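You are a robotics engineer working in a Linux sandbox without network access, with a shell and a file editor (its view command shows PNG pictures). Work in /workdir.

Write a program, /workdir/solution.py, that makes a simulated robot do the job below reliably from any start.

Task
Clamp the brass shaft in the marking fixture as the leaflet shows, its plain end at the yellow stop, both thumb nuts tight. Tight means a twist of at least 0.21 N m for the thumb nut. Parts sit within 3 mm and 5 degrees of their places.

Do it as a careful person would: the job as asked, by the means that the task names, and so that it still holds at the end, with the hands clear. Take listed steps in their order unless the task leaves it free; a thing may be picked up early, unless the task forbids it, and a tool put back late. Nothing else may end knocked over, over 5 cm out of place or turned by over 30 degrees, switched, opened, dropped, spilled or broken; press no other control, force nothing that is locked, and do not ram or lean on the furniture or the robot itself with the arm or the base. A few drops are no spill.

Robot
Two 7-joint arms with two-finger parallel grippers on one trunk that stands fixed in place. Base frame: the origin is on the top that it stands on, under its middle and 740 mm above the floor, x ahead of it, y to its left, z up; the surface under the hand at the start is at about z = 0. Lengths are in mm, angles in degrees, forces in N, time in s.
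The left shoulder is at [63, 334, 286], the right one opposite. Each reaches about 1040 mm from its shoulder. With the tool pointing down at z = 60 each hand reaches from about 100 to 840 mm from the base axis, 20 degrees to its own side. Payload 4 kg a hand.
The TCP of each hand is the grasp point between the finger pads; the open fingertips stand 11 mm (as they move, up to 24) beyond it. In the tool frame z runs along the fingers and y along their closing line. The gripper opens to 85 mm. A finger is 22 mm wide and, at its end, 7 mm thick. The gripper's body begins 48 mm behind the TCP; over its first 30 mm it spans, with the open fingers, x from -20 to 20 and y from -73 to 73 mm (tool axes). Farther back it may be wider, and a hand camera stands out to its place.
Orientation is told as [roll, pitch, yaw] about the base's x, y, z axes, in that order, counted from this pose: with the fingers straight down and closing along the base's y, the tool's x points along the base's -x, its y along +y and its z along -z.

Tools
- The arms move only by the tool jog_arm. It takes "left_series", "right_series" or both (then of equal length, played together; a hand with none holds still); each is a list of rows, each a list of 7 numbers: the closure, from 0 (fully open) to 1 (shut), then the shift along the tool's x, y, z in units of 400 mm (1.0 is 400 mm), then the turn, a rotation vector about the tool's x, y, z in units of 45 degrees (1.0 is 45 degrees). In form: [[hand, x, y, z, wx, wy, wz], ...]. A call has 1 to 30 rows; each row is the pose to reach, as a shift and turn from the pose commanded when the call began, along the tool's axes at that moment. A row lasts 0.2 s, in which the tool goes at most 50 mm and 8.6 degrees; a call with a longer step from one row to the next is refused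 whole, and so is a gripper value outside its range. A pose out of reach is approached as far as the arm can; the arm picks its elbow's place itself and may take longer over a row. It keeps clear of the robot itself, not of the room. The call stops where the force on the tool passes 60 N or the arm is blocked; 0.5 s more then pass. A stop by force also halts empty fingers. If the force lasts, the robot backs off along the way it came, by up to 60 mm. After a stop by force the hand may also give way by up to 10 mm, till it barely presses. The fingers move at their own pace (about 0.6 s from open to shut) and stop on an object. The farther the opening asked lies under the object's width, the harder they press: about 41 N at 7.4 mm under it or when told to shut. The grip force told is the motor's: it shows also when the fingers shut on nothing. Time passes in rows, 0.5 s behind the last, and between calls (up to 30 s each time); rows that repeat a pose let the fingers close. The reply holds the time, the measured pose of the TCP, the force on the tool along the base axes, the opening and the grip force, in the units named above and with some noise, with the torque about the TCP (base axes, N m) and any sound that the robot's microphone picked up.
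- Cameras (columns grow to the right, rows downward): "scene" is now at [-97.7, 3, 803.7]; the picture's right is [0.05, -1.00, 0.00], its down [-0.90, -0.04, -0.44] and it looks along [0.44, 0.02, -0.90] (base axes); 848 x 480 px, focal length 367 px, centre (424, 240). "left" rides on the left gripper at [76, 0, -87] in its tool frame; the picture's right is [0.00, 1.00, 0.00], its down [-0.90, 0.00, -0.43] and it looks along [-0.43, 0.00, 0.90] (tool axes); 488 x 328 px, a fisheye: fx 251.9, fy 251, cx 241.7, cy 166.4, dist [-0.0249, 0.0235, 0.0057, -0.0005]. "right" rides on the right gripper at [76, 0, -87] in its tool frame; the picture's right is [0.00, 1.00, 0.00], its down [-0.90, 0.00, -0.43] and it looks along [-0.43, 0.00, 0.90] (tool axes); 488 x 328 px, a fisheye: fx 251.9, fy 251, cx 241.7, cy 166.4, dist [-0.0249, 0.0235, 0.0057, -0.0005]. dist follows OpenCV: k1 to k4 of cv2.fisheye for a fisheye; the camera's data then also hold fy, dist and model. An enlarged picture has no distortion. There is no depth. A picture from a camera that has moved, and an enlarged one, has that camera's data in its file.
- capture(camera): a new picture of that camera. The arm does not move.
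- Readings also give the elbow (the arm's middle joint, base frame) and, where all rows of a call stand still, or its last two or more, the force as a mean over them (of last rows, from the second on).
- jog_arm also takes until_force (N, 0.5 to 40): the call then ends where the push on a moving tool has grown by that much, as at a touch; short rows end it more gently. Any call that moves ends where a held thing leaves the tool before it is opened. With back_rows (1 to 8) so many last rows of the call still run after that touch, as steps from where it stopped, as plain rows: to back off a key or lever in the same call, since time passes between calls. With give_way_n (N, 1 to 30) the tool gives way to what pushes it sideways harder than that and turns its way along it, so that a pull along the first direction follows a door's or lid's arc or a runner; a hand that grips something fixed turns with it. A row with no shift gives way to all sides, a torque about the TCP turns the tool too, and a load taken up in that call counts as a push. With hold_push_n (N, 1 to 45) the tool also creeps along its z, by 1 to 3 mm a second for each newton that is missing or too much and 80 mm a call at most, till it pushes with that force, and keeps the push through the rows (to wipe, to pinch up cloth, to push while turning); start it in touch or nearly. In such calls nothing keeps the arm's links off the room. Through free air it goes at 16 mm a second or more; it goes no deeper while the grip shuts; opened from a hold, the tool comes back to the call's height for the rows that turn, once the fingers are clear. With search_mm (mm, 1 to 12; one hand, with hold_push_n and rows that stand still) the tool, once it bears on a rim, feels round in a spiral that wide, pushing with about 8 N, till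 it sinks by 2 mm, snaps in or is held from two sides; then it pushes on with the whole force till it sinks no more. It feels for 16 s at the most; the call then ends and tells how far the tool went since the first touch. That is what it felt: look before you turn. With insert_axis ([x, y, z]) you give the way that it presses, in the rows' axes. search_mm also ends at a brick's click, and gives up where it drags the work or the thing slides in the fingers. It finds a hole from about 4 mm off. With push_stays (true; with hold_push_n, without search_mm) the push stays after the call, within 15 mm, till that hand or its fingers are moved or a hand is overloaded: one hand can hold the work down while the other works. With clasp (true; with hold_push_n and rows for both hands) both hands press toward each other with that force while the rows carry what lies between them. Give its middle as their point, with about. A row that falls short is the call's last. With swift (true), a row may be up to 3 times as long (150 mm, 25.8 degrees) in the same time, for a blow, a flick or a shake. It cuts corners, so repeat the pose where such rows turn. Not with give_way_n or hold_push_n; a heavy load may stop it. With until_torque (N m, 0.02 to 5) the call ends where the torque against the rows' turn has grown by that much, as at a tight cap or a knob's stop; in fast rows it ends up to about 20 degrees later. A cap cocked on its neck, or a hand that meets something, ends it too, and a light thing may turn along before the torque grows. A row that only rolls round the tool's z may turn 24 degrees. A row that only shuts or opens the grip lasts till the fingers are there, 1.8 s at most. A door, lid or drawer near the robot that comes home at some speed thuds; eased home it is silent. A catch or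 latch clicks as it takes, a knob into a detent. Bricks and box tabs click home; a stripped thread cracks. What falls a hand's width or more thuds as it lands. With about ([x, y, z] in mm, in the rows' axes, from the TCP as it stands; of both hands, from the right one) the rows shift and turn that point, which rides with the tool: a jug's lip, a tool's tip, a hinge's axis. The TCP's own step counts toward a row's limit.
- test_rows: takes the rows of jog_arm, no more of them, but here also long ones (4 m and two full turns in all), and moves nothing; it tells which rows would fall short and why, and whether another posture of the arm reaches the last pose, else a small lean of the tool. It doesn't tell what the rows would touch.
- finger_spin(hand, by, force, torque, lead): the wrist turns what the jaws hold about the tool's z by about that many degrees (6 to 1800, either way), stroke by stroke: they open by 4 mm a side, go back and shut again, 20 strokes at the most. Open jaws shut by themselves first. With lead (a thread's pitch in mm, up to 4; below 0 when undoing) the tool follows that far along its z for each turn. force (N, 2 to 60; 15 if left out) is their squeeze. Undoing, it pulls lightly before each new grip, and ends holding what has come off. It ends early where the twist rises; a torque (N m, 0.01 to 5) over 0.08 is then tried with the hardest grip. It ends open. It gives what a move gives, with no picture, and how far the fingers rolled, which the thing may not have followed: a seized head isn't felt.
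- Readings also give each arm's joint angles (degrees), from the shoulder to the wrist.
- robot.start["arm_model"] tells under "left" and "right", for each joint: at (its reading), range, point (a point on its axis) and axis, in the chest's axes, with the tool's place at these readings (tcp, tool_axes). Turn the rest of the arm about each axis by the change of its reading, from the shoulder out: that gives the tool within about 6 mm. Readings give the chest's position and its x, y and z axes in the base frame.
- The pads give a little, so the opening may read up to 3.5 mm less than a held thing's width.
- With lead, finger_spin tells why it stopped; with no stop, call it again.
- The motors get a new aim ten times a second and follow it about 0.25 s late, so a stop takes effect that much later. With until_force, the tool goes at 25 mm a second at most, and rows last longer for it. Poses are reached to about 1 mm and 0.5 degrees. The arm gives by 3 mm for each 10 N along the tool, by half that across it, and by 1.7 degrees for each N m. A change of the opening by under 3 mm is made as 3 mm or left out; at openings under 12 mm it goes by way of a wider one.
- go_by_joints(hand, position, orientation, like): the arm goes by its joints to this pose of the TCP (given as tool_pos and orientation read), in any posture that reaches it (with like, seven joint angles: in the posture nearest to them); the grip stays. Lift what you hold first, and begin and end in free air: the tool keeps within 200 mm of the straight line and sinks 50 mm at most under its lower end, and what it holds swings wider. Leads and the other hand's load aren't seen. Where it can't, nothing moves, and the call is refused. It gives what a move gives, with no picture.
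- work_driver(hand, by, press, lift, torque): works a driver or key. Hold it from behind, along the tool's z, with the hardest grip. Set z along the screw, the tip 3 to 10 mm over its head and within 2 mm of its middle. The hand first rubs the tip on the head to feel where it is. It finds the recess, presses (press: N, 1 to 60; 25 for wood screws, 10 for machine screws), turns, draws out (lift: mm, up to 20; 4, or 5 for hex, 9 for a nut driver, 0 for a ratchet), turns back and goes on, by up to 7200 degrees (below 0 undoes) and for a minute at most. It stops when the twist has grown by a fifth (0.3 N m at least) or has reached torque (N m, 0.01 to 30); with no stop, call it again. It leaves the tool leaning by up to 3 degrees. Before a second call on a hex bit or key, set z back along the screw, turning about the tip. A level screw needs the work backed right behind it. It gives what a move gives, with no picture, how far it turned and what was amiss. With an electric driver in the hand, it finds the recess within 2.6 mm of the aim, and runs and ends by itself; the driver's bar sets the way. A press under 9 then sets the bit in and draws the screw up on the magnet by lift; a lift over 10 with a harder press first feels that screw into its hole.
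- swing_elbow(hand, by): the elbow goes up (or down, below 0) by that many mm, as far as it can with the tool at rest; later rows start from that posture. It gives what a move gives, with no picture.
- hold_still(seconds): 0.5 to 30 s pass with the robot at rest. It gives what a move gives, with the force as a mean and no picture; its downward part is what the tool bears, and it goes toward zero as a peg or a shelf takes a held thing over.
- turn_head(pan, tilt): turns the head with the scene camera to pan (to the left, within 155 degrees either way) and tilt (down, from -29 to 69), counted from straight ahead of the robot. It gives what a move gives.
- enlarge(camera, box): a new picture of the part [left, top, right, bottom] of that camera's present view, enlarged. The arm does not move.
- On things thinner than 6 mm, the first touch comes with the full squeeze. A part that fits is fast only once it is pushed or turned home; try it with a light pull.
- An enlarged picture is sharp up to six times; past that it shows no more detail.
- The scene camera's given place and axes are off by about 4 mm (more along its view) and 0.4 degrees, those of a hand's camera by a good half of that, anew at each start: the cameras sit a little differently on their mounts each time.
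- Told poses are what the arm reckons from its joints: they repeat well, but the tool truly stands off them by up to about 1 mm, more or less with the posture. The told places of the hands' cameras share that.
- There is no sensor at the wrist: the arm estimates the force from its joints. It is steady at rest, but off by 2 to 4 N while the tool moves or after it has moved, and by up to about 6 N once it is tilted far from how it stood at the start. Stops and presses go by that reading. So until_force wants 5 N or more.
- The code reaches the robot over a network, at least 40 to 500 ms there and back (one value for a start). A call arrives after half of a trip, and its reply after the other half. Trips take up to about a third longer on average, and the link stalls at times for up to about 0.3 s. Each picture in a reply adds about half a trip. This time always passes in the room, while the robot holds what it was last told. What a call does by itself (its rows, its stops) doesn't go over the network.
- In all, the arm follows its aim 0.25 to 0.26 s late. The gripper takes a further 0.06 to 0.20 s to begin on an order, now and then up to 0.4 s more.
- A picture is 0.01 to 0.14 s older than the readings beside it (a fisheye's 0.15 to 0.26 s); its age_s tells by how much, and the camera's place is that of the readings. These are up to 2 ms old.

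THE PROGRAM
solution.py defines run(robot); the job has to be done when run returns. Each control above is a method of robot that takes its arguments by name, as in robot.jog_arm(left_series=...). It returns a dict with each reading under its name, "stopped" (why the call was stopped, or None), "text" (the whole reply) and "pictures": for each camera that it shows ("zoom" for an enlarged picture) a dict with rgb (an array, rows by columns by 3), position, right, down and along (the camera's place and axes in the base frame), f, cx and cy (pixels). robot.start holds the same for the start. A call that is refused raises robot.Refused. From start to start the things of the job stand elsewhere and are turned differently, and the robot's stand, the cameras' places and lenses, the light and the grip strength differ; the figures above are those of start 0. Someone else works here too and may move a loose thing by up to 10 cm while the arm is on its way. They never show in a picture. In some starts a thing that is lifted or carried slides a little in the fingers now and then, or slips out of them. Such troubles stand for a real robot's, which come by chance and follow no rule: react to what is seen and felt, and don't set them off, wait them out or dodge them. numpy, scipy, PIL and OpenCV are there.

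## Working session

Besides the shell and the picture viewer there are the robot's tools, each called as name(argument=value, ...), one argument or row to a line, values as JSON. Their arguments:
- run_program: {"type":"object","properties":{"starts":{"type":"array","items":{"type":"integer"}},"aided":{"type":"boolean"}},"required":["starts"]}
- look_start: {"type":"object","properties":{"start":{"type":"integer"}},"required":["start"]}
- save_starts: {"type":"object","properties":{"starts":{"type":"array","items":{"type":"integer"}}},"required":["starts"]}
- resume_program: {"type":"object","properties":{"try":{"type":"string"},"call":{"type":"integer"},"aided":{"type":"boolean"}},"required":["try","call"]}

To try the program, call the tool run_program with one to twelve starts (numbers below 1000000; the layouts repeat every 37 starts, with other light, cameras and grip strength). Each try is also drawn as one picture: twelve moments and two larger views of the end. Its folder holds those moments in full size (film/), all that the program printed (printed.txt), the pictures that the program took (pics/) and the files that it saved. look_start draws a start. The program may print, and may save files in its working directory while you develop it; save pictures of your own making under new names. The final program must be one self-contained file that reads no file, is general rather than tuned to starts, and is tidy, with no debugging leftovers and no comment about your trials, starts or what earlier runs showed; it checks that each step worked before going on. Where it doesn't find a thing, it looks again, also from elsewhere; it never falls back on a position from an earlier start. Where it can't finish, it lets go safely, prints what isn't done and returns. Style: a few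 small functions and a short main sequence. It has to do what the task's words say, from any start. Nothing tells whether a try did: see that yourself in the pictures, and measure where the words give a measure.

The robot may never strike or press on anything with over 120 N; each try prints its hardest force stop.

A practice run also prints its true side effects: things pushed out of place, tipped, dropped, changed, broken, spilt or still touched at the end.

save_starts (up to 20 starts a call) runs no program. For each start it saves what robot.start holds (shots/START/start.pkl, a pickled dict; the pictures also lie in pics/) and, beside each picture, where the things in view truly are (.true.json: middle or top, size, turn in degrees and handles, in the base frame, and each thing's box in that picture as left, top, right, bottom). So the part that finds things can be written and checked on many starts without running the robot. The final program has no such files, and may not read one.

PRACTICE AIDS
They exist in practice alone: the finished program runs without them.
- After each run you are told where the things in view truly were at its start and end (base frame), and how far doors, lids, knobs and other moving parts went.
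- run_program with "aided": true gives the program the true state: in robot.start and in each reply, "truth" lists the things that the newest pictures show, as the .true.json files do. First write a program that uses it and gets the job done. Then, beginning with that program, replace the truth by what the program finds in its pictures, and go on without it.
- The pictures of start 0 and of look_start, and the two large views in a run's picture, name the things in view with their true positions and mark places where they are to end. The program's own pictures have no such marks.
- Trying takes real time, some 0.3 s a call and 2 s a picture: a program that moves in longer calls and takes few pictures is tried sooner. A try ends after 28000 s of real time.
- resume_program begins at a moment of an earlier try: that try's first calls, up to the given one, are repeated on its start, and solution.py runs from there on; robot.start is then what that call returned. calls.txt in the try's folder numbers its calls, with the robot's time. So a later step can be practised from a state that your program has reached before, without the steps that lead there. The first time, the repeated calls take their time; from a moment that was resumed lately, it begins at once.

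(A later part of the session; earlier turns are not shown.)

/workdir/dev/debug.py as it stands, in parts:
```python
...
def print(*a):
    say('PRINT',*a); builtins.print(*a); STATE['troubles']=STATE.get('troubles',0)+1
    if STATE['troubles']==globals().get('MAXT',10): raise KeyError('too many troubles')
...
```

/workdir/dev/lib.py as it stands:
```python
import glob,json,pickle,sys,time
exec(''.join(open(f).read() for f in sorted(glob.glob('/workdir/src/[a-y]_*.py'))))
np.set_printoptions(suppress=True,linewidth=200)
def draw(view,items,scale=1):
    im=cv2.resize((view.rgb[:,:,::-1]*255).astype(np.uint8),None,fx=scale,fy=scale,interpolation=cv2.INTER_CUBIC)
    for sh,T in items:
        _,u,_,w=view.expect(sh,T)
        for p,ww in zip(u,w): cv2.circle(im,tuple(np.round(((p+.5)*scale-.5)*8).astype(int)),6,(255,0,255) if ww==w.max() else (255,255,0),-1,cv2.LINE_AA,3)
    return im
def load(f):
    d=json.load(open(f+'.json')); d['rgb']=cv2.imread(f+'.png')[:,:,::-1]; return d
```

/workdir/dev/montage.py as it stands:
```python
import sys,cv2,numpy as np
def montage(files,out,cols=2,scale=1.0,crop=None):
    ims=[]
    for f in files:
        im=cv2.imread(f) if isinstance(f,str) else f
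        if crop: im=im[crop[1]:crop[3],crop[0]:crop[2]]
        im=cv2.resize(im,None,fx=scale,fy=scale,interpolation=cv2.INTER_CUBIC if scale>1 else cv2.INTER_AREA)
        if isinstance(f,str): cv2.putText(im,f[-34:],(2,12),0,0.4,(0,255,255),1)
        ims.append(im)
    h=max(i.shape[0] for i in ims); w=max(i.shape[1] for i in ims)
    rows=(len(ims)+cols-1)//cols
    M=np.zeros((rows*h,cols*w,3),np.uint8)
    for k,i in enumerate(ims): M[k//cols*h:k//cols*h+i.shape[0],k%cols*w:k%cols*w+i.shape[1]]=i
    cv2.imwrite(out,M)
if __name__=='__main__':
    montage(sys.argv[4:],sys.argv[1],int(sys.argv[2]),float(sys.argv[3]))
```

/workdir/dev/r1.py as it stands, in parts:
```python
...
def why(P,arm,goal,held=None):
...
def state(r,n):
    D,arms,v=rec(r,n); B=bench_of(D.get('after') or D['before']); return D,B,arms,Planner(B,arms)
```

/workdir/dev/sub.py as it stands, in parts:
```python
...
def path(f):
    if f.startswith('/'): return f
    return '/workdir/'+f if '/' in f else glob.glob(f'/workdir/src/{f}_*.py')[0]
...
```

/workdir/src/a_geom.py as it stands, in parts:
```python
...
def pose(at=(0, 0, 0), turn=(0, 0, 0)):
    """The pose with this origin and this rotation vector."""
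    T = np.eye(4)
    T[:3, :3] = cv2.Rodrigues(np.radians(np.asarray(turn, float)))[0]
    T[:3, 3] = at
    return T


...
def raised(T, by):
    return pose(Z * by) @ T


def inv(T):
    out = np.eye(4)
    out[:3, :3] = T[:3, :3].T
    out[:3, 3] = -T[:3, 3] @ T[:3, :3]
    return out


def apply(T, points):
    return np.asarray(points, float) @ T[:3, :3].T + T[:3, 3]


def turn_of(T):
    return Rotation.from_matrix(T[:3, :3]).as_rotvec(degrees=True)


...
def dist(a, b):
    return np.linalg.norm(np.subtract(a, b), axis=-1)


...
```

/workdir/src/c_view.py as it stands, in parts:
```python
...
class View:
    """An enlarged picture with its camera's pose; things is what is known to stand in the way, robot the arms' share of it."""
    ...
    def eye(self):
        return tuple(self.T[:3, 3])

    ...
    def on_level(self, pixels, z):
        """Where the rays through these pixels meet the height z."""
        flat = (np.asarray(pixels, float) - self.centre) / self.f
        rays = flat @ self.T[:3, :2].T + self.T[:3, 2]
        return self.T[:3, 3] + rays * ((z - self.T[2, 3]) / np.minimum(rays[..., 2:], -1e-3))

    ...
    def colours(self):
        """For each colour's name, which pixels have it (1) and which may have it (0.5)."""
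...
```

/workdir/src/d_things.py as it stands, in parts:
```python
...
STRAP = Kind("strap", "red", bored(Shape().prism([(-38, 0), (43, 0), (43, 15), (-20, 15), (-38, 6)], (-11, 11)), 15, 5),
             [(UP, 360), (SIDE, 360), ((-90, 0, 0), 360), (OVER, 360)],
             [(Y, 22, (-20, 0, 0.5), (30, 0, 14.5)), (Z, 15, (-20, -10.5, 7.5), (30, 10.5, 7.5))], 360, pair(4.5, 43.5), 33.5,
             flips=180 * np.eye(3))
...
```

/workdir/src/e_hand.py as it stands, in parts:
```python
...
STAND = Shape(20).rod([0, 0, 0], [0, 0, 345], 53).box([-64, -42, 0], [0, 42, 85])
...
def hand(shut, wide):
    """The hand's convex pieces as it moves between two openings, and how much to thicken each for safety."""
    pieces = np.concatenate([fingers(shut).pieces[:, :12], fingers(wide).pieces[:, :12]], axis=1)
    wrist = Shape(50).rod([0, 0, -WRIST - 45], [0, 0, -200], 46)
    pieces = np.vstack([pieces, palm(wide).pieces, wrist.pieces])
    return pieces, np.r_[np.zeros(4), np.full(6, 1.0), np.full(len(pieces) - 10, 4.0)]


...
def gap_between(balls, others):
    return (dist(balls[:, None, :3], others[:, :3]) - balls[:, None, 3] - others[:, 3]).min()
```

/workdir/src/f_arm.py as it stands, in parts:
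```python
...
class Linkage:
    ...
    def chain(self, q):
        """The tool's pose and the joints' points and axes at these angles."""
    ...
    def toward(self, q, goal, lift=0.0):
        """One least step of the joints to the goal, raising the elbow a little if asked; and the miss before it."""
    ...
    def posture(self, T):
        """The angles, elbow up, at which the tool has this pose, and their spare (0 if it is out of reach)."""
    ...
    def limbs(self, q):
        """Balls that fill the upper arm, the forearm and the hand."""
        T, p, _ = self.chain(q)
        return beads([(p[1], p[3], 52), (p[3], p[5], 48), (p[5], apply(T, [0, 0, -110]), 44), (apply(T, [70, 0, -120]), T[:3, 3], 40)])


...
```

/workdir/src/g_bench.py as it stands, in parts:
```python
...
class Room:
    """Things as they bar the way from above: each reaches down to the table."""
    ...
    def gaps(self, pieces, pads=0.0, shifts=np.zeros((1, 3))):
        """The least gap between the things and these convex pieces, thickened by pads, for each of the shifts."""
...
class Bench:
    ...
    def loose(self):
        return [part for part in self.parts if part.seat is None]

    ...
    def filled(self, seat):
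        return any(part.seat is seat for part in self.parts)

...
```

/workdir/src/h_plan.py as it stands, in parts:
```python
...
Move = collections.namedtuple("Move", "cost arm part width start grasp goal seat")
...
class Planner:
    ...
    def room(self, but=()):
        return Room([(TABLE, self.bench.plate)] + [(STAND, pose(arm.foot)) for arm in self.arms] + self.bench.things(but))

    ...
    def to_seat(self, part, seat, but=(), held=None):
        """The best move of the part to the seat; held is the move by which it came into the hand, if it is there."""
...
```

```bash
cd /workdir; ls dev/benches | tr '\n' ' '; dev/py - <<'E'
from rp import *
import json,os
for s in range(37):
    S=pickle.load(open(f'/workdir/shots/{s}/start.pkl','rb')); v=View(S['pictures']['scene'],[])
    g=cv2.morphologyEx(v.colours['green'].astype(np.uint8),cv2.MORPH_OPEN,np.ones((7,7)))
    n,l,st,_=cv2.connectedComponentsWithStats(g); g=np.uint8(np.isin(l,[i for i in range(1,n) if st[i,4]>1500]))
    P=v.on_level(np.argwhere(g)[:,::-1],0)[:,:2]
    (c,sz,a)=cv2.minAreaRect(np.float32(P))
    T=json.load(open(f'/workdir/shots/{s}/pics/000_scene.true.json'))['things']; L=[t for t in T if t['name']=='leaflet']
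    f=f'/workdir/dev/benches/bench{s}.pkl'; b=pickle.load(open(f,'rb')) if os.path.exists(f) else [np.eye(4)]
    print(s,'far',np.percentile(P[:,0],99.9).round(),'near',np.percentile(P[:,0],.1).round(),'y',np.percentile(P[:,1],[.1,99.9]).round(),'ang',round((a+45)%90-45,1),'leaf',L and L[0]['centre'][:2],L and L[0]['yaw'],'plate',b[0][:2,3].round(),turn_of(b[0])[2].round(1),'far-leaf',L and (np.percentile(P[:,0],99.9)-L[0]['centre'][0]).round(),'far-plate',(np.percentile(P[:,0],99.9)-b[0][0,3]).round())
E
```

```text
bench0.pkl bench1.pkl bench11.pkl bench13.pkl bench14.pkl bench15.pkl bench16.pkl bench2.pkl bench20.pkl bench21.pkl bench23.pkl bench24.pkl bench25.pkl bench26.pkl bench27.pkl bench29.pkl bench30.pkl bench33.pkl bench34.pkl bench35.pkl bench4.pkl bench5.pkl bench7.pkl bench9.pkl 0 far 731.0 near -68.0 y [-513.  710.] ang 0.2 leaf [601.0, 118.0] -93.0 plate [305.  95.] 0.0 far-leaf 130.0 far-plate 426.0
1 far 734.0 near -65.0 y [-817.  403.] ang -0.2 leaf [576.0, -260.0] -91.0 plate [ 305. -205.] 0.0 far-leaf 158.0 far-plate 429.0
2 far 668.0 near -122.0 y [-561.  653.] ang 0.3 leaf [561.0, 96.0] -92.0 plate [255.  45.] 0.0 far-leaf 107.0 far-plate 413.0
3 far 659.0 near -128.0 y [-565.  648.] ang 0.0 leaf [539.0, 103.0] -90.0 plate [0. 0.] 0.0 far-leaf 120.0 far-plate 659.0
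4 far 663.0 near -129.0 y [-759.  459.] ang 0.2 leaf [522.0, -53.0] -90.0 plate [ 255. -155.] 0.0 far-leaf 141.0 far-plate 408.0
5 far 680.0 near -115.0 y [-662.  556.] ang -0.1 leaf [510.0, -63.0] -85.0 plate [255. -55.] 0.0 far-leaf 170.0 far-plate 425.0
6 far 720.0 near -73.0 y [-812.  409.] ang 0.2 leaf [580.0, -257.0] -88.0 plate [0. 0.] 0.0 far-leaf 140.0 far-plate 720.0
7 far 724.0 near -70.0 y [-818.  401.] ang -0.0 leaf [594.0, -215.0] -93.0 plate [ 305. -205.] 0.0 far-leaf 130.0 far-plate 419.0
8 far 718.0 near -79.0 y [-815.  407.] ang 0.2 leaf [610.0, -261.0] -90.0 plate [0. 0.] 0.0 far-leaf 108.0 far-plate 718.0
9 far 729.0 near -74.0 y [-803.  414.] ang -0.3 leaf [582.0, -104.0] -89.0 plate [ 305. -205.] 0.0 far-leaf 147.0 far-plate 424.0
10 far 659.0 near -133.0 y [-676.  547.] ang -0.4 leaf [532.0, -120.0] -89.0 plate [0. 0.] 0.0 far-leaf 127.0 far-plate 659.0
11 far 727.0 near -70.0 y [-517.  698.] ang 0.0 leaf [573.0, 134.0] -92.0 plate [305.  95.] 0.0 far-leaf 154.0 far-plate 422.0
12 far 674.0 near -121.0 y [-657.  561.] ang -0.1 leaf [551.0, -73.0] -92.0 plate [0. 0.] 0.0 far-leaf 123.0 far-plate 674.0
13 far 729.0 near -70.0 y [-809.  414.] ang -0.2 leaf [562.0, -170.0] -94.0 plate [ 305. -205.] 0.0 far-leaf 167.0 far-plate 424.0
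14 far 736.0 near -70.0 y [-800.  423.] ang -0.3 leaf [577.0, -196.0] -100.0 plate [ 305. -205.] 0.0 far-leaf 159.0 far-plate 431.0
15 far 673.0 near -123.0 y [-561.  665.] ang -0.0 leaf [508.0, 75.0] -91.0 plate [255.  45.] 0.0 far-leaf 165.0 far-plate 418.0
16 far 624.0 near -172.0 y [-606.  614.] ang -0.2 leaf [496.0, -28.0] -91.0 plate [205.  -5.] 0.0 far-leaf 128.0 far-plate 419.0
17 far 668.0 near -127.0 y [-659.  559.] ang -0.4 leaf [529.0, -19.0] -87.0 plate [0. 0.] 0.0 far-leaf 139.0 far-plate 668.0
18 far 716.0 near -75.0 y [-509.  710.] ang -0.1 leaf [503.0, 79.0] -86.0 plate [0. 0.] 0.0 far-leaf 213.0 far-plate 716.0
19 far 732.0 near -68.0 y [-819.  408.] ang 0.6 leaf [591.0, -238.0] -93.0 plate [0. 0.] 0.0 far-leaf 141.0 far-plate 732.0
20 far 669.0 near -122.0 y [-609.  603.] ang -0.3 leaf [533.0, 22.0] -87.0 plate [255.  -5.] 0.0 far-leaf 136.0 far-plate 414.0
21 far 672.0 near -123.0 y [-657.  558.] ang -0.4 leaf [531.0, -79.0] -90.0 plate [255. -55.] 0.0 far-leaf 141.0 far-plate 417.0
22 far 710.0 near -79.0 y [-504.  714.] ang -0.2 leaf [603.0, 93.0] -87.0 plate [0. 0.] 0.0 far-leaf 107.0 far-plate 710.0
23 far 733.0 near -66.0 y [-803.  418.] ang 0.0 leaf [598.0, -204.0] -94.0 plate [ 305. -205.] 0.0 far-leaf 135.0 far-plate 428.0
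24 far 677.0 near -116.0 y [-760.  453.] ang -0.2 leaf [541.0, -229.0] -87.0 plate [ 255. -155.] 0.0 far-leaf 136.0 far-plate 422.0
25 far 720.0 near -78.0 y [-819.  399.] ang -0.5 leaf [598.0, -309.0] -92.0 plate [ 305. -205.] 0.0 far-leaf 122.0 far-plate 415.0
26 far 665.0 near -124.0 y [-756.  456.] ang 0.1 leaf [547.0, -114.0] -95.0 plate [ 255. -155.] 0.0 far-leaf 118.0 far-plate 410.0
27 far 726.0 near -75.0 y [-420.  802.] ang -0.5 leaf [599.0, 218.0] -88.0 plate [305. 195.] 0.0 far-leaf 127.0 far-plate 421.0
28 far 688.0 near -117.0 y [-562.  669.] ang 0.1 leaf [535.0, 6.0] -97.0 plate [0. 0.] 0.0 far-leaf 153.0 far-plate 688.0
29 far 726.0 near -75.0 y [-819.  405.] ang -0.4 leaf [589.0, -203.0] -89.0 plate [ 305. -205.] 0.0 far-leaf 137.0 far-plate 421.0
30 far 668.0 near -125.0 y [-575.  641.] ang 0.1 leaf [547.0, 94.0] -95.0 plate [255.  45.] 0.0 far-leaf 121.0 far-plate 413.0
31 far 718.0 near -75.0 y [-809.  412.] ang 0.1 leaf [606.0, -173.0] -90.0 plate [0. 0.] 0.0 far-leaf 112.0 far-plate 718.0
32 far 708.0 near -81.0 y [-808.  400.] ang -0.4 leaf [547.0, -334.0] -93.0 plate [0. 0.] 0.0 far-leaf 161.0 far-plate 708.0
33 far 729.0 near -75.0 y [-418.  805.] ang 0.5 leaf [599.0, 199.0] -85.0 plate [305. 195.] 0.0 far-leaf 130.0 far-plate 424.0
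34 far 669.0 near -121.0 y [-658.  557.] ang 0.3 leaf [507.0, 5.0] -88.0 plate [255. -55.] 0.0 far-leaf 162.0 far-plate 414.0
35 far 624.0 near -169.0 y [-514.  700.] ang -0.1 leaf [502.0, 81.0] -90.0 plate [205.  95.] 0.0 far-leaf 122.0 far-plate 419.0
36 far 719.0 near -72.0 y [-804.  408.] ang -0.2 leaf [584.0, -263.0] -85.0 plate [0. 0.] 0.0 far-leaf 135.0 far-plate 719.0
```

```bash
cd /workdir; dev/lf 030_start16 426 1000 250 | grep -v "_hold" | cut -c1-260 | tail -60
```

```text
c465 confirm post(242.6 45.6 33.9 T0 s0.85) loose (1.9 -0.4 -1.1 | 0 0 -119.9) TRUE[ 0.4 -0.6 0.1]T0
c465 FILL shaft
c465 plan shaft(224.3 -262.9 21.0 T92 s0.85) seat left w24 c2.1 L2/0 TRUE[ 0.7 -0.1 2. ]T0
c476 v074_spot strap(337.6 -167.6 7.8 T0 s0.98) washer(156.7 -263.2 8.8 T0 s0.89) shaft(227.9 -263.2 25.1 T90 s0.85)
c476 plan shaft(227.9 -263.2 25.1 T90 s0.85) seat left w24 c1.1 L0/0 TRUE[-2.9 0.2 -2.1]T0
c479 v075_spot washer(156.2 -262.8 8.8 T0 s0.84) shaft(227.7 -263.2 25.3 T90 s0.82)
c479 plan shaft(227.7 -263.2 25.3 T90 s0.82) seat left w24 c1.0 L0/0 TRUE[-2.7 0.2 -2.3]T0
c485 touch left 0.2 moved [-0.2 0.4 -5.2] dF [-1.1 -0.6 -0.1]
c501 touch left 0.1 moved [ -0.4 -0.1 -18.2] dF [1. 0.7 1.3]
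c502 touch left 4.0 moved [-0.1 -7.4 0.2] dF [-0.2 1.1 -1.2]
c504 touch left 2.5 moved [-0.2 0.7 -6.9] dF [-0.5 0.1 0. ]
c508 v079_spot shaft(182.9 3.4 50.5 T90 s0.73)
c508 confirm shaft(182.9 3.4 50.5 T90 s0.73) SEATED TRUE[-2.9 -1.4 -1.5]T0
c508 FILL strap
c508 plan strap(337.6 -167.6 7.8 T0 s0.98) seat right w22 c3.7 L0/0 TRUE[-2.6 -0.4 0.2]T0
c517 v080_spot strap(334.7 -167.2 8.5 T0 s0.87)
c517 plan strap(334.7 -167.2 8.5 T0 s0.87) seat right w22 c2.4 L0/0 TRUE[ 0.3 -0.8 -0.5]T0
c520 v081_spot strap(334.0 -167.0 6.5 T0 s0.89)
c520 plan strap(334.0 -167.0 6.5 T0 s0.89) seat right w22 c2.6 L0/0 TRUE[ 1. -1. 1.5]T0
c526 touch left 0.6 moved [ 0.1 0.1 -5.5] dF [ 0. -0.3 0.8]
c543 touch left 34.7 moved [ 0. 0.5 -5.1] dF [0.3 0. 2.2]
c544 jog_arm stopped: stopped in row 2 (right hand): it sank and bears again, or is held from two sides | the right tool went since the first touch: [-3.7, 0.1, -34.2] hardest press of base, trunk or arm so far: 54 N [162.0, 558.9, 329.8] [213.6, -54
c544 FEEL moved [ -3.7 0.4 -34.4]
c548 v085_spot strap(211.2 -54.0 69.9 T0 s0.92)
c548 confirm strap(211.2 -54.0 69.9 T0 s0.92) SEATED TRUE[ 0.8 -1. -1.9]T0
c548 FILL strap
c548 plan strap(-10.5 -217.2 6.6 T3 s1.01) seat left w22 c6.6 L3/0 TRUE[-1.5 -1.8 1.4]T0
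c560 v086_spot strap(-11.1 -220.0 8.4 T0 s0.97) nut(15.2 -197.6 8.5 T0 s0.91)
c560 plan strap(-11.1 -220.0 8.4 T0 s0.97) seat right w22 c7.5 L30/30 TRUE[-0.9 1. -0.4]T0
c573 v087_spot strap(-14.1 -219.3 8.3 T0 s0.96) nut(11.9 -196.7 8.5 T0 s0.87) washer(111.5 -298.7 15.3 T35 s0.61)
c573 plan strap(-14.1 -219.3 8.3 T0 s0.96) seat left w22 c6.3 L0/0 TRUE[ 2.1 0.3 -0.3]T0
c586 v088_spot strap(-11.2 -220.1 8.4 T0 s0.97) nut(15.1 -197.7 8.5 T0 s0.91)
c586 plan strap(-11.2 -220.1 8.4 T0 s0.97) seat right w22 c7.4 L30/30 TRUE[-0.8 1.1 -0.4]T0
c599 v089_spot strap(-14.2 -219.1 8.3 T0 s0.96) nut(11.8 -196.7 8.5 T0 s0.83)
c599 plan strap(-14.2 -219.1 8.3 T0 s0.96) seat left w22 c6.3 L0/0 TRUE[ 2.2 0.1 -0.3]T0
c612 v090_spot strap(-11.2 -219.9 8.4 T0 s0.97) nut(15.0 -197.5 8.5 T0 s0.91)
c612 plan strap(-11.2 -219.9 8.4 T0 s0.97) seat right w22 c7.5 L30/30 TRUE[-0.8 0.9 -0.4]T0
c625 v091_spot strap(-14.2 -219.3 8.3 T0 s0.96) nut(11.8 -196.9 8.5 T0 s0.84)
c625 plan strap(-14.2 -219.3 8.3 T0 s0.96) seat left w22 c6.3 L0/0 TRUE[ 2.2 0.3 -0.3]T0
c638 v092_spot strap(-11.2 -220.0 8.4 T0 s0.96) nut(15.0 -197.6 8.5 T0 s0.93)
c638 plan strap(-11.2 -220.0 8.4 T0 s0.96) seat right w22 c7.4 L30/30 TRUE[-0.8 1. -0.4]T0
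c651 v093_spot strap(-14.1 -219.3 8.3 T0 s0.96) nut(11.9 -196.9 8.5 T0 s0.85)
c651 plan strap(-14.1 -219.3 8.3 T0 s0.96) seat left w22 c6.3 L0/0 TRUE[ 2.1 0.3 -0.3]T0
c664 v094_spot strap(-11.3 -220.1 8.4 T0 s0.97) nut(14.9 -197.7 8.5 T0 s0.92)
c664 plan strap(-11.3 -220.1 8.4 T0 s0.97) seat right w22 c7.4 L30/30 TRUE[-0.7 1.1 -0.4]T0
c677 v095_spot strap(-14.2 -219.2 8.3 T0 s0.96) nut(11.8 -196.7 8.5 T0 s0.85)
c677 plan strap(-14.2 -219.2 8.3 T0 s0.96) seat left w22 c6.3 L0/0 TRUE[ 2.2 0.2 -0.3]T0
c690 v096_spot strap(-11.1 -220.0 8.4 T0 s0.97) nut(15.1 -197.5 8.5 T0 s0.93)
c690 plan strap(-11.1 -220.0 8.4 T0 s0.97) seat right w22 c7.5 L30/30 TRUE[-0.9 1. -0.4]T0
c703 v097_spot strap(-14.4 -219.2 8.3 T0 s0.96) nut(11.6 -196.7 8.5 T0 s0.87)
c703 PRINT Trying again: the strap could not be made out.
c706 plan strap(-14.4 -219.2 8.3 T0 s0.96) seat right w22 c8.5 L30/30 TRUE[ 2.4 0.2 -0.3]T0
c709 v098_spot strap(-14.2 -219.4 8.3 T0 s0.95) nut(11.8 -197.0 8.5 T0 s0.84)
c709 plan strap(-14.2 -219.4 8.3 T0 s0.95) seat right w22 c8.5 L30/30 TRUE[ 2.2 0.4 -0.3]T0
c712 v099_spot strap(-14.5 -219.0 8.1 T0 s0.94) nut(10.8 -196.1 8.5 T0 s0.79)
c712 plan strap(-14.5 -219.0 8.1 T0 s0.94) seat right w22 c8.7 L30/30 TRUE[ 2.5 -0. -0.1]T0
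c716 touch left 0 moved [ 0.1 0.7 -5.4] dF [-0.9 -0.9 0.3]
c720 PRINT Trying again: the right arm found no clear path.
c720 Traceback (most recent call last):
c720 end real 2190 cpu 454 ['914460', '276616']
```

```bash
cd /workdir; for s in 4 23 25; do echo == $s; dev/lf 030_start$s 0 2000 230 | grep -E -B3 -A1 "PRINT Try" | cut -c1-230; done
```

```text
== 4
c259 touch left 1.2 moved [ -0.3 0. -16.3] dF [-0.5 -1.3 2.8]
c263 v046_spot washer(100.2 -138.7 4.6 T0 s0.96)
c263 confirm washer(100.2 -138.7 4.6 T0 s0.96) loose (-1.2 -0.5 -0.1 | 0 0 -0.1) TRUE[-1.2 -1.3 -1.6]T0
c263 PRINT Trying again: no way was found to bring the shaft to its place.
c266 PRINT Trying again: no way was found to bring the shaft to its place.
c281 v047_spot strap(377.5 -288.2 9.7 T0 s0.99) shaft(277.1 -412.2 22.6 T91 s0.80)
--
c294 surveyed; leaflet (426.3 -50.1 0 | 0 0 1.0) [[522.0, -53.0, 133.0]]
c294 plan shaft(275.7 -413.9 25.8 T90 s0.89) seat right w24 c6.5 L21/15 TRUE[-0.7 0.9 -2.8]T0
c299 v052_spot washer(230.9 -324.7 10.6 T0 s0.85) shaft(275.3 -413.4 25.0 T90 s0.84) nut(291.1 -425.8 28.5 T90 s0.62) nut(291.5 -383.4 28.2 T90 s0.61)
c299 PRINT Trying again: no way was found to bring the shaft to its place.
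c301 PRINT Trying again: no way was found to bring the shaft to its place.
c313 v053_spot strap(377.5 -288.1 9.7 T0 s0.99) shaft(277.4 -412.4 22.1 T92 s0.80)
== 23
c203 FILL vee block
c203 plan post(290.3 -153.2 23.6 T90 s0.70) ASIDE left w18 c2.1 L30/60 TRUE[ 34.7 -160.8 7.4]T0
c208 plan post(290.3 -153.2 23.6 T90 s0.70) ASIDE left w18 c2.5 L30/60 TRUE[ 34.7 -160.8 7.4]T0
c208 PRINT Trying again: the vee block could not be made out.
c210 plan post(290.3 -153.2 23.6 T90 s0.60) ASIDE left w18 c5.4 L30/60 TRUE[ 34.7 -160.8 7.4]T0
--
c291 plan post(113.8 -117.4 27.9 T0 s0.97) seat right w18 c1.2 L15/15 TRUE[-0.8 1.4 -0.9]T0
c297 touch left -0.5 moved [ 0.1 -0.5 -6.3] dF [ 0.6 -0.6 -0.2]
c301 v053_hold slip (-3.2 2.3 0.1 | -0.2 0 0) a0.34 w17.7 post(115.3 -121.5 73.9 T0 s0.97) seat right w18 c1.2 L15/15 TRUE[ -0.3 5.5 -28.9]T1
c301 PRINT Trying again: the heel post is not in the fingers as it was taken.
c307 touch left 57.4 moved [ -0.1 1.3 -17.9] dF [0.3 0.6 1.8]
--
c488 v087_spot washer(308.8 -256.3 79.4 T0 s1.00)
c488 confirm washer(308.8 -256.1 79.3 T0 s1.00) loose (0.2 0 -7.9 | 0 0 179.6) TRUE[ 0.2 1.1 -1.3]T0
c488 FILL washer
c488 PRINT Trying again: no way was found to bring the washer to its place.
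c490 PRINT Trying again: no way was found to bring the washer to its place.
c503 v088_spot washer(301.0 -384.5 8.9 T0 s0.96)
== 25
c102 touch left 0.3 moved [ 0.4 0.1 -5.5] dF [0. 0.1 1.3]
c104 jog_arm stopped: stopped in row 4 (left hand): the held thing left the tool | [199.1, 15.6, 74.3] [160.2, -558.4, 329.6]
c104 NOGO from (199.5 15.6 29.4 | -163.2 -37.3 -43.4) [ 85.4 42.9 -6. 118.9 46.9 44. -157.6] to (199.5 15.6 74.4 | -163.2 -37.3 -43.4) 4 at (199.1 15.6 74.3 | -163.3 -37.3 -44.0) [ 84.2 36.6 -8. 118.2 42.9 49.7 -152.3]
c104 PRINT Trying again: the left arm did not arrive (stopped in row 4 (left hand): the held thing left the tool).
c118 v015_spot stop(209.4 13.4 10.7 T90 s1.10) post(430.0 -43.2 27.4 T0 s0.97) block(415.4 -364.3 20.9 T0 s0.93) post(288.3 -282.5 45.4 T0 s0.85) washer(272.1 -465.9 9.2 T0 s0.85) strap(418.5 -472.7 9.4 T7 s0.83) washer(277.8 -391
--
c238 v036_hold slip (-0.3 -0.5 0.4 | 0.2 0.1 -0.3) a0.95 w40.1 stop(480.8 60.4 71.9 T1 s0.89) seat left w40 c2.6 L8/8 TRUE[-0.8 -0.4 -0.9]T0
c240 jog_arm stopped: stopped in row 5 (left hand): the held thing left the tool | heard: thud [465.5, -14.2, 160.1] [162.2, -558.9, 329.5]
c240 NOGO from (481.4 59.5 83.8 | -171.9 45.9 10.7) [35.1 44.2 4.8 84.5 -4.3 58.6 0.9] to (280.8 -282.7 90.9 | -123.1 123.8 8.4) 15 at (465.5 -14.2 160.1 | -165.3 63.3 10.5) [41.3 42.5 1.8 71.7 -0.9 73.1 2.4]
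c240 PRINT Trying again: the left arm did not arrive (stopped in row 5 (left hand): the held thing left the tool).
c253 v037_spot stop(449.2 -21.3 11.8 T90 s1.03) strap(418.7 -468.6 10.7 T7 s0.82)
c257 v039_spot nut(159.5 -403.3 9.3 T0 s0.78)
c262 v040_spot stop(448.3 -18.2 10.2 T90 s1.01)
c262 surveyed; leaflet (506.9 -307.9 0 | 0 0 -2.5) [[598.0, -309.0, 133.0]]
c262 PRINT Trying again: no way was found to bring the end stop to its place.
c265 PRINT Trying again: no way was found to bring the end stop to its place.
c276 v041_spot stop(449.2 -21.2 11.8 T90 s1.03) strap(419.0 -468.6 10.3 T5 s0.81)
--
c443 v071_hold slip (0.1 0 -0.3 | 0 0.1 -0.1) a0.92 w17.7 post(416.9 -66.7 55.3 T90 s0.94) seat right w18 c3.1 L45/45 TRUE[-0.9 -0.3 -1.3]T90
c445 jog_arm stopped: stopped in row 5 (right hand): the held thing left the tool | [162.2, 558.4, 330.2] [405.8, -90.8, 76.6]
c445 NOGO from (412.6 -79.5 72.8 | -118.3 -86.0 -48.9) [-11.3 44.5 -26.9 136.1 53.5 -27.6 12.7] to (355.6 -166.5 93.8 | -140.7 58.4 58.5) 22 at (405.8 -90.8 76.6 | -129.3 -63.8 -31.3) [-27.3 50.7 -50.2 130.5 61.1 -2.6 -14.5]
c445 PRINT Trying again: the right arm did not arrive (stopped in row 5 (right hand): the held thing left the tool).
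c460 v072_spot post(337.4 -255.8 46.3 T0 s0.88) strap(418.6 -470.4 10.4 T7 s0.82) post(413.8 -69.2 10.4 T90 s0.74)
--
c492 v079_hold slip (0.4 0 -0.1 | 0 0 -0.2) a0.90 w17.7 post(413.7 -64.8 54.5 T90 s0.92) seat right w18 c3.2 L45/45 TRUE[-0.7 -0.2 -1.5]T90
c494 jog_arm stopped: stopped in row 8 (right hand): the held thing left the tool | [162.3, 558.3, 330.4] [358.8, -101.0, 81.8]
c494 NOGO from (408.0 -76.7 71.0 | -125.4 -78.0 -51.4) [ -3. 43.3 -20.8 141.4 37.4 -36.8 17.9] to (351.7 -140.2 93.3 | 128.8 74.0 -53.2) 16 at (358.8 -101.0 81.8 | -142.0 -85.7 3.6) [-10.3 45.3 -55.4 114.5 33.3 42.1 0.3]
c494 PRINT Trying again: the right arm did not arrive (stopped in row 8 (right hand): the held thing left the tool).
c508 v080_spot strap(419.2 -470.4 9.8 T5 s0.80) post(424.7 -90.7 10.1 T90 s0.68)
--
c782 TEST left : row 2, 3, 4, 5, 6, 7, 8, 9, 10, 11, 12, 13, 14, 15, 16, 17 (row 2: the arm would meet the other arm; short by 26.0 mm and 0 degrees; another posture of the arm reaches the last pose)
c783 TEST left : row 3, 4, 5, 6, 7, 8, 9, 10, 11, 12, 13, 14, 15, 16, 17, 18 (row 3: the arm would meet the other arm; short by 51.0 mm and 0 degrees; another posture of the arm reaches the last pose)
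c784 TEST left : row 2, 3, 4, 5, 6, 7, 8, 9, 10, 11, 12, 13, 14, 15, 16, 17, 18, 19 (row 2: the arm would meet the other arm; short by 26.0 mm and 0 degrees; another posture of the arm reaches the last pose)
c784 PRINT Trying again: the left arm found no clear path.
c788 TEST left : row 2, 3, 4, 5, 6, 7, 8, 9, 10, 11, 12, 13, 14 (row 2: the arm would meet the other arm; short by 13.0 mm and 0 degrees; another posture of the arm reaches the last pose)
```

```bash
cd /workdir; dev/lf 030_start16 712 1000 330 ; dev/lf 030_start25 760 830 200; dev/py - <<'E'
from r1 import *
D,B,arms,P=state('030_start16',100)
arm=arms[1]; part=min(B.loose(),key=lambda p:dist(p.middle,arm.T[:3,3])); part.T=D['T']; arm.opening=14
held=Move(0,arm,part,22,part.T,inv(part.T)@arm.T,None,None)
seat=[s for s in STRAP.seats if not B.filled(s)][0]
m=P.to_seat(part,seat,held=held); print(m and m.cost); 
why(P,arm,raised(m.goal@m.grasp,33.5+34),m)
E
```

```text
c712 v099_spot strap(-14.5 -219.0 8.1 T0 s0.94) nut(10.8 -196.1 8.5 T0 s0.79)
c712 plan strap(-14.5 -219.0 8.1 T0 s0.94) seat right w22 c8.7 L30/30 TRUE[ 2.5 -0. -0.1]T0
c716 touch left 0 moved [ 0.1 0.7 -5.4] dF [-0.9 -0.9 0.3]
c720 v100_hold slip (-1.3 -2.0 1.2 | -0.3 0.1 -0.6) a0.86 w22.1 strap(-14.4 -220.9 53.2 T0 s0.94) seat right w22 c4.0 L30/30 TRUE[ 2.4 0.9 -0.2]T0
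c720 PRINT Trying again: the right arm found no clear path.
c720 Traceback (most recent call last):
c720 end real 2190 cpu 454 ['914460', '276616']
c768 v127_spot nut(160.5 -403.6 9.3 T0 s0.75)
c768 plan nut(160.5 -403.6 9.3 T0 s0.75) ASIDE left w27 c2.6 L15/15 TRUE[-1.5 0.6 -1.3]T0
c771 v128_spot nut(160.0 -403.9 9.4 T0 s0.80)
c771 plan nut(160.0 -403.9 9.4 T0 s0.80) ASIDE left w27 c2.6 L15/15 TRUE[-1. 0.9 -1.4]T0
c776 touch left 0 moved [-0.3 -0.4 -5.7] dF [ 0.2 -0.5 0. ]
c780 v129_hold slip (-0.1 -2.1 0 | 0 0 0) a0.77 w27.2 nut(160.8 -404.4 54.9 T0 s0.80) ASIDE left w27 c2.6 L15/15 TRUE[-0.8 1.4 -1.9]T0
c781 TEST left : row 3, 4, 5, 6, 7, 8, 9, 10, 11, 12, 13, 14, 15, 16 (row 3: the arm would meet the other arm; short by 51.0 mm and 0 degrees; another posture of the arm reaches the last pose)
c782 TEST left : row 2, 3, 4, 5, 6, 7, 8, 9, 10, 11, 12, 13, 14, 15, 16, 17 (row 2: the arm would meet the other arm; short by 26.0 mm and 0 degrees; another posture of the arm reaches the last pose)
c783 TEST left : row 3, 4, 5, 6, 7, 8, 9, 10, 11, 12, 13, 14, 15, 16, 17, 18 (row 3: the arm would meet the other arm; short by 51.0 mm and 0 degrees; another posture of the arm reaches the last pose)
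c784 TEST left : row 2, 3, 4, 5, 6, 7, 8, 9, 10, 11, 12, 13, 14, 15, 16, 17, 18, 19 (row 2: the arm would meet the other arm; short by 26.0 mm and 0 degrees; another posture of the arm reaches the las
c784 PRINT Trying again: the left arm found no clear path.
c788 TEST left : row 2, 3, 4, 5, 6, 7, 8, 9, 10, 11, 12, 13, 14 (row 2: the arm would meet the other arm; short by 13.0 mm and 0 degrees; another posture of the arm reaches the last pose)
c789 TEST left : row 2, 3, 4, 5, 6, 7, 8, 9, 10, 11, 12, 13, 14, 15, 16, 17 (row 2: the arm would meet the other arm; short by 5.0 mm and 0 degrees; another posture of the arm reaches the last pose)
c790 TEST left : row 2, 3, 4, 5, 6, 7, 8, 9, 10, 11, 12, 13, 14, 15, 16, 17, 18, 19, 20, 21, 22, 23 (row 2: the arm would meet the other arm; short by 5.0 mm and 0 degrees; another posture of the arm 
c791 TEST left : row 2, 3, 4, 5, 6, 7, 8, 9, 10, 11, 12, 13, 14, 15, 16, 17, 18, 19, 20, 21, 22, 23, 24, 25 (row 2: the arm would meet the other arm; short by 13.0 mm and 0 degrees; another posture of
c792 TEST left : row 2, 3, 4, 5, 6, 7, 8, 9, 10, 11, 12, 13, 14, 15, 16, 17, 18, 19, 20, 21, 22, 23, 24, 25, 26, 27, 28 (row 2: the arm would meet the other arm; short by 5.0 mm and 0 degrees; another
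c793 TEST left : row 2, 3, 4, 5, 6, 7, 8, 9, 10, 11, 12, 13, 14, 15, 16, 17, 18, 19, 20, 21, 22, 23, 24, 25, 26, 27, 28, 29 (row 2: the arm would meet the other arm; short by 13.0 mm and 0 degrees; an
c794 TEST left : row 1, 2, 3, 4, 5, 6, 7, 8, 9, 10, 11, 12, 13, 14, 15, 16 (row 1: the arm would meet the other arm; short by 5.0 mm and 0 degrees; another posture of the arm reaches the last pose)
c796 touch left 20.3 moved [ 0.4 -1.1 -45.4] dF [-1. 0.1 0. ]
c809 v130_spot lack ['thumb nut']
c811 v131_spot lack ['thumb nut']
c813 v132_spot nut(160.6 -405.2 9.3 T0 s0.77)
c818 v133_spot nut(162.7 -396.0 9.2 T0 s0.90)
c818 surveyed; leaflet (506.7 -308.9 0 | 0 0 -2.1) [[598.0, -309.0, 133.0]]
c818 plan nut(162.7 -396.0 9.2 T0 s0.90) ASIDE right w27 c5.4 L37/38 TRUE[-2.7 -8. -1.2]T0
c823 v134_spot nut(163.6 -401.8 9.4 T0 s0.79)
c823 plan nut(163.6 -401.8 9.4 T0 s0.79) ASIDE right w27 c4.4 L38/38 TRUE[-3.6 -2.2 -1.4]T0
c827 v135_spot nut(164.2 -401.4 9.3 T0 s0.93)
c827 plan nut(164.2 -401.4 9.3 T0 s0.93) ASIDE right w27 c4.3 L37/38 TRUE[-4.2 -2.6 -1.3]T0
2.46509735056098
[326. 126.  75.  -1.  30.   2.] [507.  47. 160.  22.  20. -48.] [ -34.7  -35.7 -148.2  128.4  -13.9   51.4   25.5] (array([ 44.3,  37.9,  -4.5,  89.7, -20.2,  74.2, -39.7]), np.float64(2.9170254116935013))
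0 0 gap -106.5 4 19 [ -31. -128.   94.] track True  [(1, 287, -21), (2, 259, -48), (3, 232, -68), (4, 206, -59)]
0 210 gap -87.4 3 19 [ -35. -144.  210.] track True  [(1, 268, -21), (2, 241, -48), (3, 215, -49), (4, 189, -48)]
0 330 gap -74.3 4 19 [ -31. -128.  330.] track False (22, 29, array([ -86.5,  -35.4, -115.1,   77.6,  -37.4,  114.3,  -11.5])) None
1 0 gap -57.4 14 29 [ 41. -36. 117.] track False (5, 30, array([ -35.2,  -22.7, -147.6,  143.2,  -18. ,   30.6,   31.1])) None
1 210 gap -42.3 11 29 [ -1. -85. 210.] track True  []
1 330 gap -23.1 10 29 [ -11. -102.  330.] track True  []
2 0 gap -79.9 10 29 [-23.  -0.  75.] track True  [(6, 278, -23), (7, 248, -43), (8, 221, -54), (9, 197, -63)]
2 210 gap -74.3 9 29 [-48.  -8. 210.] track True  [(6, 260, -3), (7, 230, -10), (8, 202, -11), (9, 178, -11)]
2 330 gap -64.4 8 29 [-73. -17. 330.] track True  []
3 0 gap -64.3 9 29 [-26. -74.  75.] track True  [(10, 239, -2)]
3 210 gap -64.2 9 29 [-26. -74. 210.] track True  []
3 330 gap -58.9 8 29 [-45. -81. 330.] track False (30, 39, array([ -59.9,    9.6, -114.5,  105.7,    8.9,   78.4,  -57.4])) None
```

```bash
cd /workdir; dev/lf 030_start30 0 140 330 | grep -E "plan|TEST|NOGO|PRINT|jog_arm" | head -30; grep -h "TEST" runs/030_*/log.txt | sed -E 's/row [0-9, ]+ \(/(/; s/short by.*//; s/^\[[^]]*\]//; s/row [0-9]+//' | sort | uniq -c
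```

```text
c44 plan stop(375.4 183.4 26.2 T0 s0.98) seat left w40 c2.5 L7/8 TRUE[ 3.6 0.6 -0.2]T0
c50 plan stop(375.9 182.7 26.2 T0 s0.93) seat left w40 c1.3 L8/8 TRUE[ 3.1 1.3 -0.2]T0
c53 plan stop(376.3 183.0 26.1 T0 s0.85) seat left w40 c1.3 L8/8 TRUE[ 2.7 1. -0.1]T0
c79 plan block(59.0 95.2 21.3 T0 s0.88) seat right w40 c10.4 L37/38 TRUE[ 4. 0.8 -0.3]T0
c89 plan block(63.0 94.9 20.9 T0 s0.91) seat right w40 c9.2 L38/38 TRUE[0. 1.1 0.1]T0
c93 plan block(63.1 95.1 21.2 T0 s0.90) seat right w40 c9.2 L38/38 TRUE[-0.1 0.9 -0.2]T0
c117 plan block(137.8 342.4 21.2 T0 s0.76) seat right w20 c5.8 L30/30 TRUE[ 0.2 3.6 -0.2]T0
c122 plan block(137.3 345.9 21.0 T0 s0.89) seat right w20 c5.1 L30/30 TRUE[ 0.7 0.1 -0. ]T0
c123 NOGO from (148.5 325.6 152.6 | -139.7 79.6 37.4) [ 73.7 42.7 2.8 81. -37.7 41.5 -105.9] to (148.5 327.2 84.6 | -140.0 79.5 37.5) 2 at (149.0 325.8 106.5 | -140.0 79.7 37.4) [ 97.1 53.7 46.9 83.9 -76.7 60.1 -83. ]
c123 PRINT Trying again: the right arm did not arrive (None).
c126 plan block(137.3 345.9 21.0 T0 s0.89) seat right w20 c7.0 L30/30 TRUE[ 0.7 0.1 -0. ]T0
c129 plan block(137.2 345.9 21.0 T0 s0.89) seat right w20 c7.0 L30/30 TRUE[ 0.8 0.1 -0. ]T0
c130 NOGO from (148.9 326.5 150.2 | -140.0 79.7 37.4) [ 97.6 50.1 48.3 81.7 -72.2 62.8 -87.9] to (148.3 327.2 84.6 | -140.1 79.4 37.5) 2 at (149.2 326.1 139.2 | -140.0 79.7 37.4) [ 97.3 50.9 47.5 82.3 -73. 61.8 -86.7]
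c130 PRINT Trying again: the right arm did not arrive (None).
c134 TEST right : row 1, 2 (row 1: the arm would meet the other arm; short by 36.0 mm and 0 degrees; another posture of the arm reaches the last pose)
c135 TEST right : row 1, 2 (row 1: the arm would meet the other arm; short by 4.0 mm and 0 degrees; another posture of the arm reaches the last pose)
c136 TEST right : row 1 (row 1: the arm would meet the other arm; short by 44.0 mm and 0 degrees; another posture of the arm reaches the last pose)
c139 PRINT Trying again: row 1 steps farther than a row can; nothing moved.
     11  TEST left hand would fall short: (: the arm would meet the other arm; 
     22  TEST right hand would fall short: (: the arm would meet the other arm; 
```

```bash
cd /workdir; grep -E "c(12[0-9]|13[0-9])\]" runs/030_start30/log.txt | grep -v plan | cut -c1-250 | head; dev/py - <<'E'
from r1 import *
import os
def pairgaps(arm,q,other):
    A=arm.limbs(q); Bm=other.limbs(other.posture(other.parking)[0])
    G=dist(A[:,None,:3],Bm[:,:3])-A[:,None,3]-Bm[:,3]; i,j=np.unravel_index(G.argmin(),G.shape)
    st=np.column_stack([np.linspace(other.foot,other.points[1],8),np.full(8,53)]); S=dist(A[:,None,:3],st[:,:3])-A[:,None,3]-st[:,3]
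    return f'limbs {G.min():.0f} (mine {i}, other {j}) parked2 {gap_between(A,other.parked):.0f} stand {S.min():.0f} (mine {np.unravel_index(S.argmin(),S.shape)})'
n=max(int(os.path.basename(f)[1:4]) for f in glob.glob('/workdir/runs/030_start30/v*.pkl'))
D,B,arms,P=state('030_start30',n); arm=arms[1]
for q in ([73.7,42.7,2.8,81.,-37.7,41.5,-105.9],[97.1,53.7,46.9,83.9,-76.7,60.1,-83.],[97.6,50.1,48.3,81.7,-72.2,62.8,-87.9],[97.3,50.9,47.5,82.3,-73.,61.8,-86.7]):
    q=np.array(q); T=arm.chain(q)[0]; print(T[:3,3],pairgaps(arm,q,arms[0]), 'room', P.room().gaps(apply(T,hand(20,36)[0]),0*hand(20,36)[1]))
q=np.array([73.7,42.7,2.8,81.,-37.7,41.5,-105.9]); T=arm.chain(q)[0]
for dz in range(0,-120,-20):
    for _ in range(4): q,_m=arm.toward(q,raised(T,dz))
    print(dz,pairgaps(arm,q,arms[0]),[Room([(STAND,pose(arms[0].foot))]).gaps(apply(raised(T,dz),p[None]))[0].round() for p in hand(20,36)[0]])
print('--- 25')
D,B,arms,P=state('030_start25',129); arm=arms[0]; q=arm.q; T=arm.T; print(T[:3,3],q,arms[1].q,arms[1].posture(arms[1].parking)[0])
for dz in range(0,200,20):
    for _ in range(4): q,_m=arm.toward(q,raised(T,dz))
    print(dz,pairgaps(arm,q,arms[1]))
E
```

```text
[213s c122] v016_spot block(137.3 345.9 21.0 T0 s0.89) lack []
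[223s c123] NOGO from (148.5 325.6 152.6 | -139.7 79.6 37.4) [  73.7   42.7    2.8   81.   -37.7   41.5 -105.9] to (148.5 327.2 84.6 | -140.0 79.5 37.5) 2 at (149.0 325.8 106.5 | -140.0 79.7 37.4) [ 97.1  53.7  46.9  83.9 -76.7  60.1 -83. ]
[223s c123] PRINT Trying again: the right arm did not arrive (None).
[228s c129] v017_spot block(137.2 345.9 21.0 T0 s0.89) lack []
[236s c130] NOGO from (148.9 326.5 150.2 | -140.0 79.7 37.4) [ 97.6  50.1  48.3  81.7 -72.2  62.8 -87.9] to (148.3 327.2 84.6 | -140.1 79.4 37.5) 2 at (149.2 326.1 139.2 | -140.0 79.7 37.4) [ 97.3  50.9  47.5  82.3 -73.   61.8 -86.7]
[236s c130] PRINT Trying again: the right arm did not arrive (None).
[238s c134] TEST right hand would fall short: row 1, 2 (row 1: the arm would meet the other arm; short by 36.0 mm and 0.0 degrees; another posture of the arm reaches the last pose)
[238s c135] TEST right hand would fall short: row 1, 2 (row 1: the arm would meet the other arm; short by 4.0 mm and 0.0 degrees; another posture of the arm reaches the last pose)
[238s c136] TEST right hand would fall short: row 1 (row 1: the arm would meet the other arm; short by 44.0 mm and 0.0 degrees; another posture of the arm reaches the last pose)
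[240s c139] PRINT Trying again: row 1 steps farther than a row can; nothing moved.
[148.9 325.8 153.1] limbs 42 (mine 20, other 0) parked2 5 stand -1 (mine (np.int64(27), np.int64(4))) room [2.4]
[149.5 325.7 107. ] limbs 61 (mine 19, other 0) parked2 25 stand -1 (mine (np.int64(27), np.int64(3))) room [3.]
[148.8 326.5 151. ] limbs 43 (mine 20, other 0) parked2 5 stand -1 (mine (np.int64(27), np.int64(4))) room [2.2]
[148.8 326.2 139.1] limbs 46 (mine 20, other 0) parked2 9 stand -1 (mine (np.int64(27), np.int64(3))) room [2.2]
0 limbs 42 (mine 20, other 0) parked2 5 stand -1 (mine (np.int64(27), np.int64(4))) [np.float32(20.0), np.float32(20.0), np.float32(4.0), np.float32(2.0), np.float32(20.0), np.float32(20.0), np.float32(20.0), np.float32(5.0), np.float32(5.0), np.float32(13.0), np.float32(20.0), np.float32(20.0), np.float32(20.0), np.float32(20.0), np.float32(20.0), np.float32(20.0)]
-20 limbs 49 (mine 20, other 0) parked2 11 stand -2 (mine (np.int64(27), np.int64(3))) [np.float32(20.0), np.float32(20.0), np.float32(4.0), np.float32(2.0), np.float32(20.0), np.float32(20.0), np.float32(20.0), np.float32(5.0), np.float32(5.0), np.float32(13.0), np.float32(20.0), np.float32(20.0), np.float32(20.0), np.float32(20.0), np.float32(20.0), np.float32(20.0)]
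-40 limbs 58 (mine 20, other 0) parked2 21 stand -2 (mine (np.int64(27), np.int64(3))) [np.float32(20.0), np.float32(20.0), np.float32(4.0), np.float32(2.0), np.float32(20.0), np.float32(20.0), np.float32(20.0), np.float32(5.0), np.float32(5.0), np.float32(13.0), np.float32(20.0), np.float32(20.0), np.float32(20.0), np.float32(20.0), np.float32(20.0), np.float32(20.0)]
-60 limbs 66 (mine 19, other 0) parked2 33 stand -2 (mine (np.int64(27), np.int64(2))) [np.float32(20.0), np.float32(20.0), np.float32(4.0), np.float32(2.0), np.float32(20.0), np.float32(20.0), np.float32(20.0), np.float32(5.0), np.float32(5.0), np.float32(13.0), np.float32(20.0), np.float32(20.0), np.float32(20.0), np.float32(20.0), np.float32(20.0), np.float32(20.0)]
-80 limbs 76 (mine 19, other 0) parked2 37 stand -3 (mine (np.int64(27), np.int64(2))) [np.float32(20.0), np.float32(20.0), np.float32(4.0), np.float32(2.0), np.float32(20.0), np.float32(20.0), np.float32(20.0), np.float32(5.0), np.float32(5.0), np.float32(13.0), np.float32(20.0), np.float32(20.0), np.float32(20.0), np.float32(20.0), np.float32(20.0), np.float32(20.0)]
-100 limbs 84 (mine 18, other 0) parked2 40 stand -3 (mine (np.int64(27), np.int64(1))) [np.float32(20.0), np.float32(20.0), np.float32(4.0), np.float32(2.0), np.float32(20.0), np.float32(20.0), np.float32(20.0), np.float32(5.0), np.float32(5.0), np.float32(13.0), np.float32(20.0), np.float32(20.0), np.float32(20.0), np.float32(20.0), np.float32(20.0), np.float32(20.0)]
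--- 25
[ 162.9 -399.6   76. ] [ 69.   69.9 -29.8  35.8  16.1  69.3  52.6] [-65.8  -7.8   0.4 109.4  -0.1  78.3   0.4] [-66.9  -7.9  -0.5 109.5  -0.1  78.4   0.4]
0 limbs 54 (mine 21, other 0) parked2 33 stand 27 (mine (np.int64(23), np.int64(4)))
20 limbs 45 (mine 21, other 0) parked2 33 stand 27 (mine (np.int64(22), np.int64(5)))
40 limbs 38 (mine 21, other 0) parked2 33 stand 26 (mine (np.int64(23), np.int64(5)))
60 limbs 34 (mine 21, other 0) parked2 33 stand 26 (mine (np.int64(22), np.int64(6)))
80 limbs 33 (mine 21, other 0) parked2 33 stand 26 (mine (np.int64(21), np.int64(7)))
100 limbs 32 (mine 22, other 0) parked2 32 stand 25 (mine (np.int64(22), np.int64(7)))
120 limbs 32 (mine 23, other 0) parked2 32 stand 25 (mine (np.int64(23), np.int64(7)))
140 limbs 33 (mine 24, other 0) parked2 33 stand 25 (mine (np.int64(24), np.int64(7)))
160 limbs 32 (mine 25, other 0) parked2 32 stand 25 (mine (np.int64(25), np.int64(7)))
180 limbs -7 (mine 25, other 0) parked2 -7 stand -14 (mine (np.int64(25), np.int64(7)))
```

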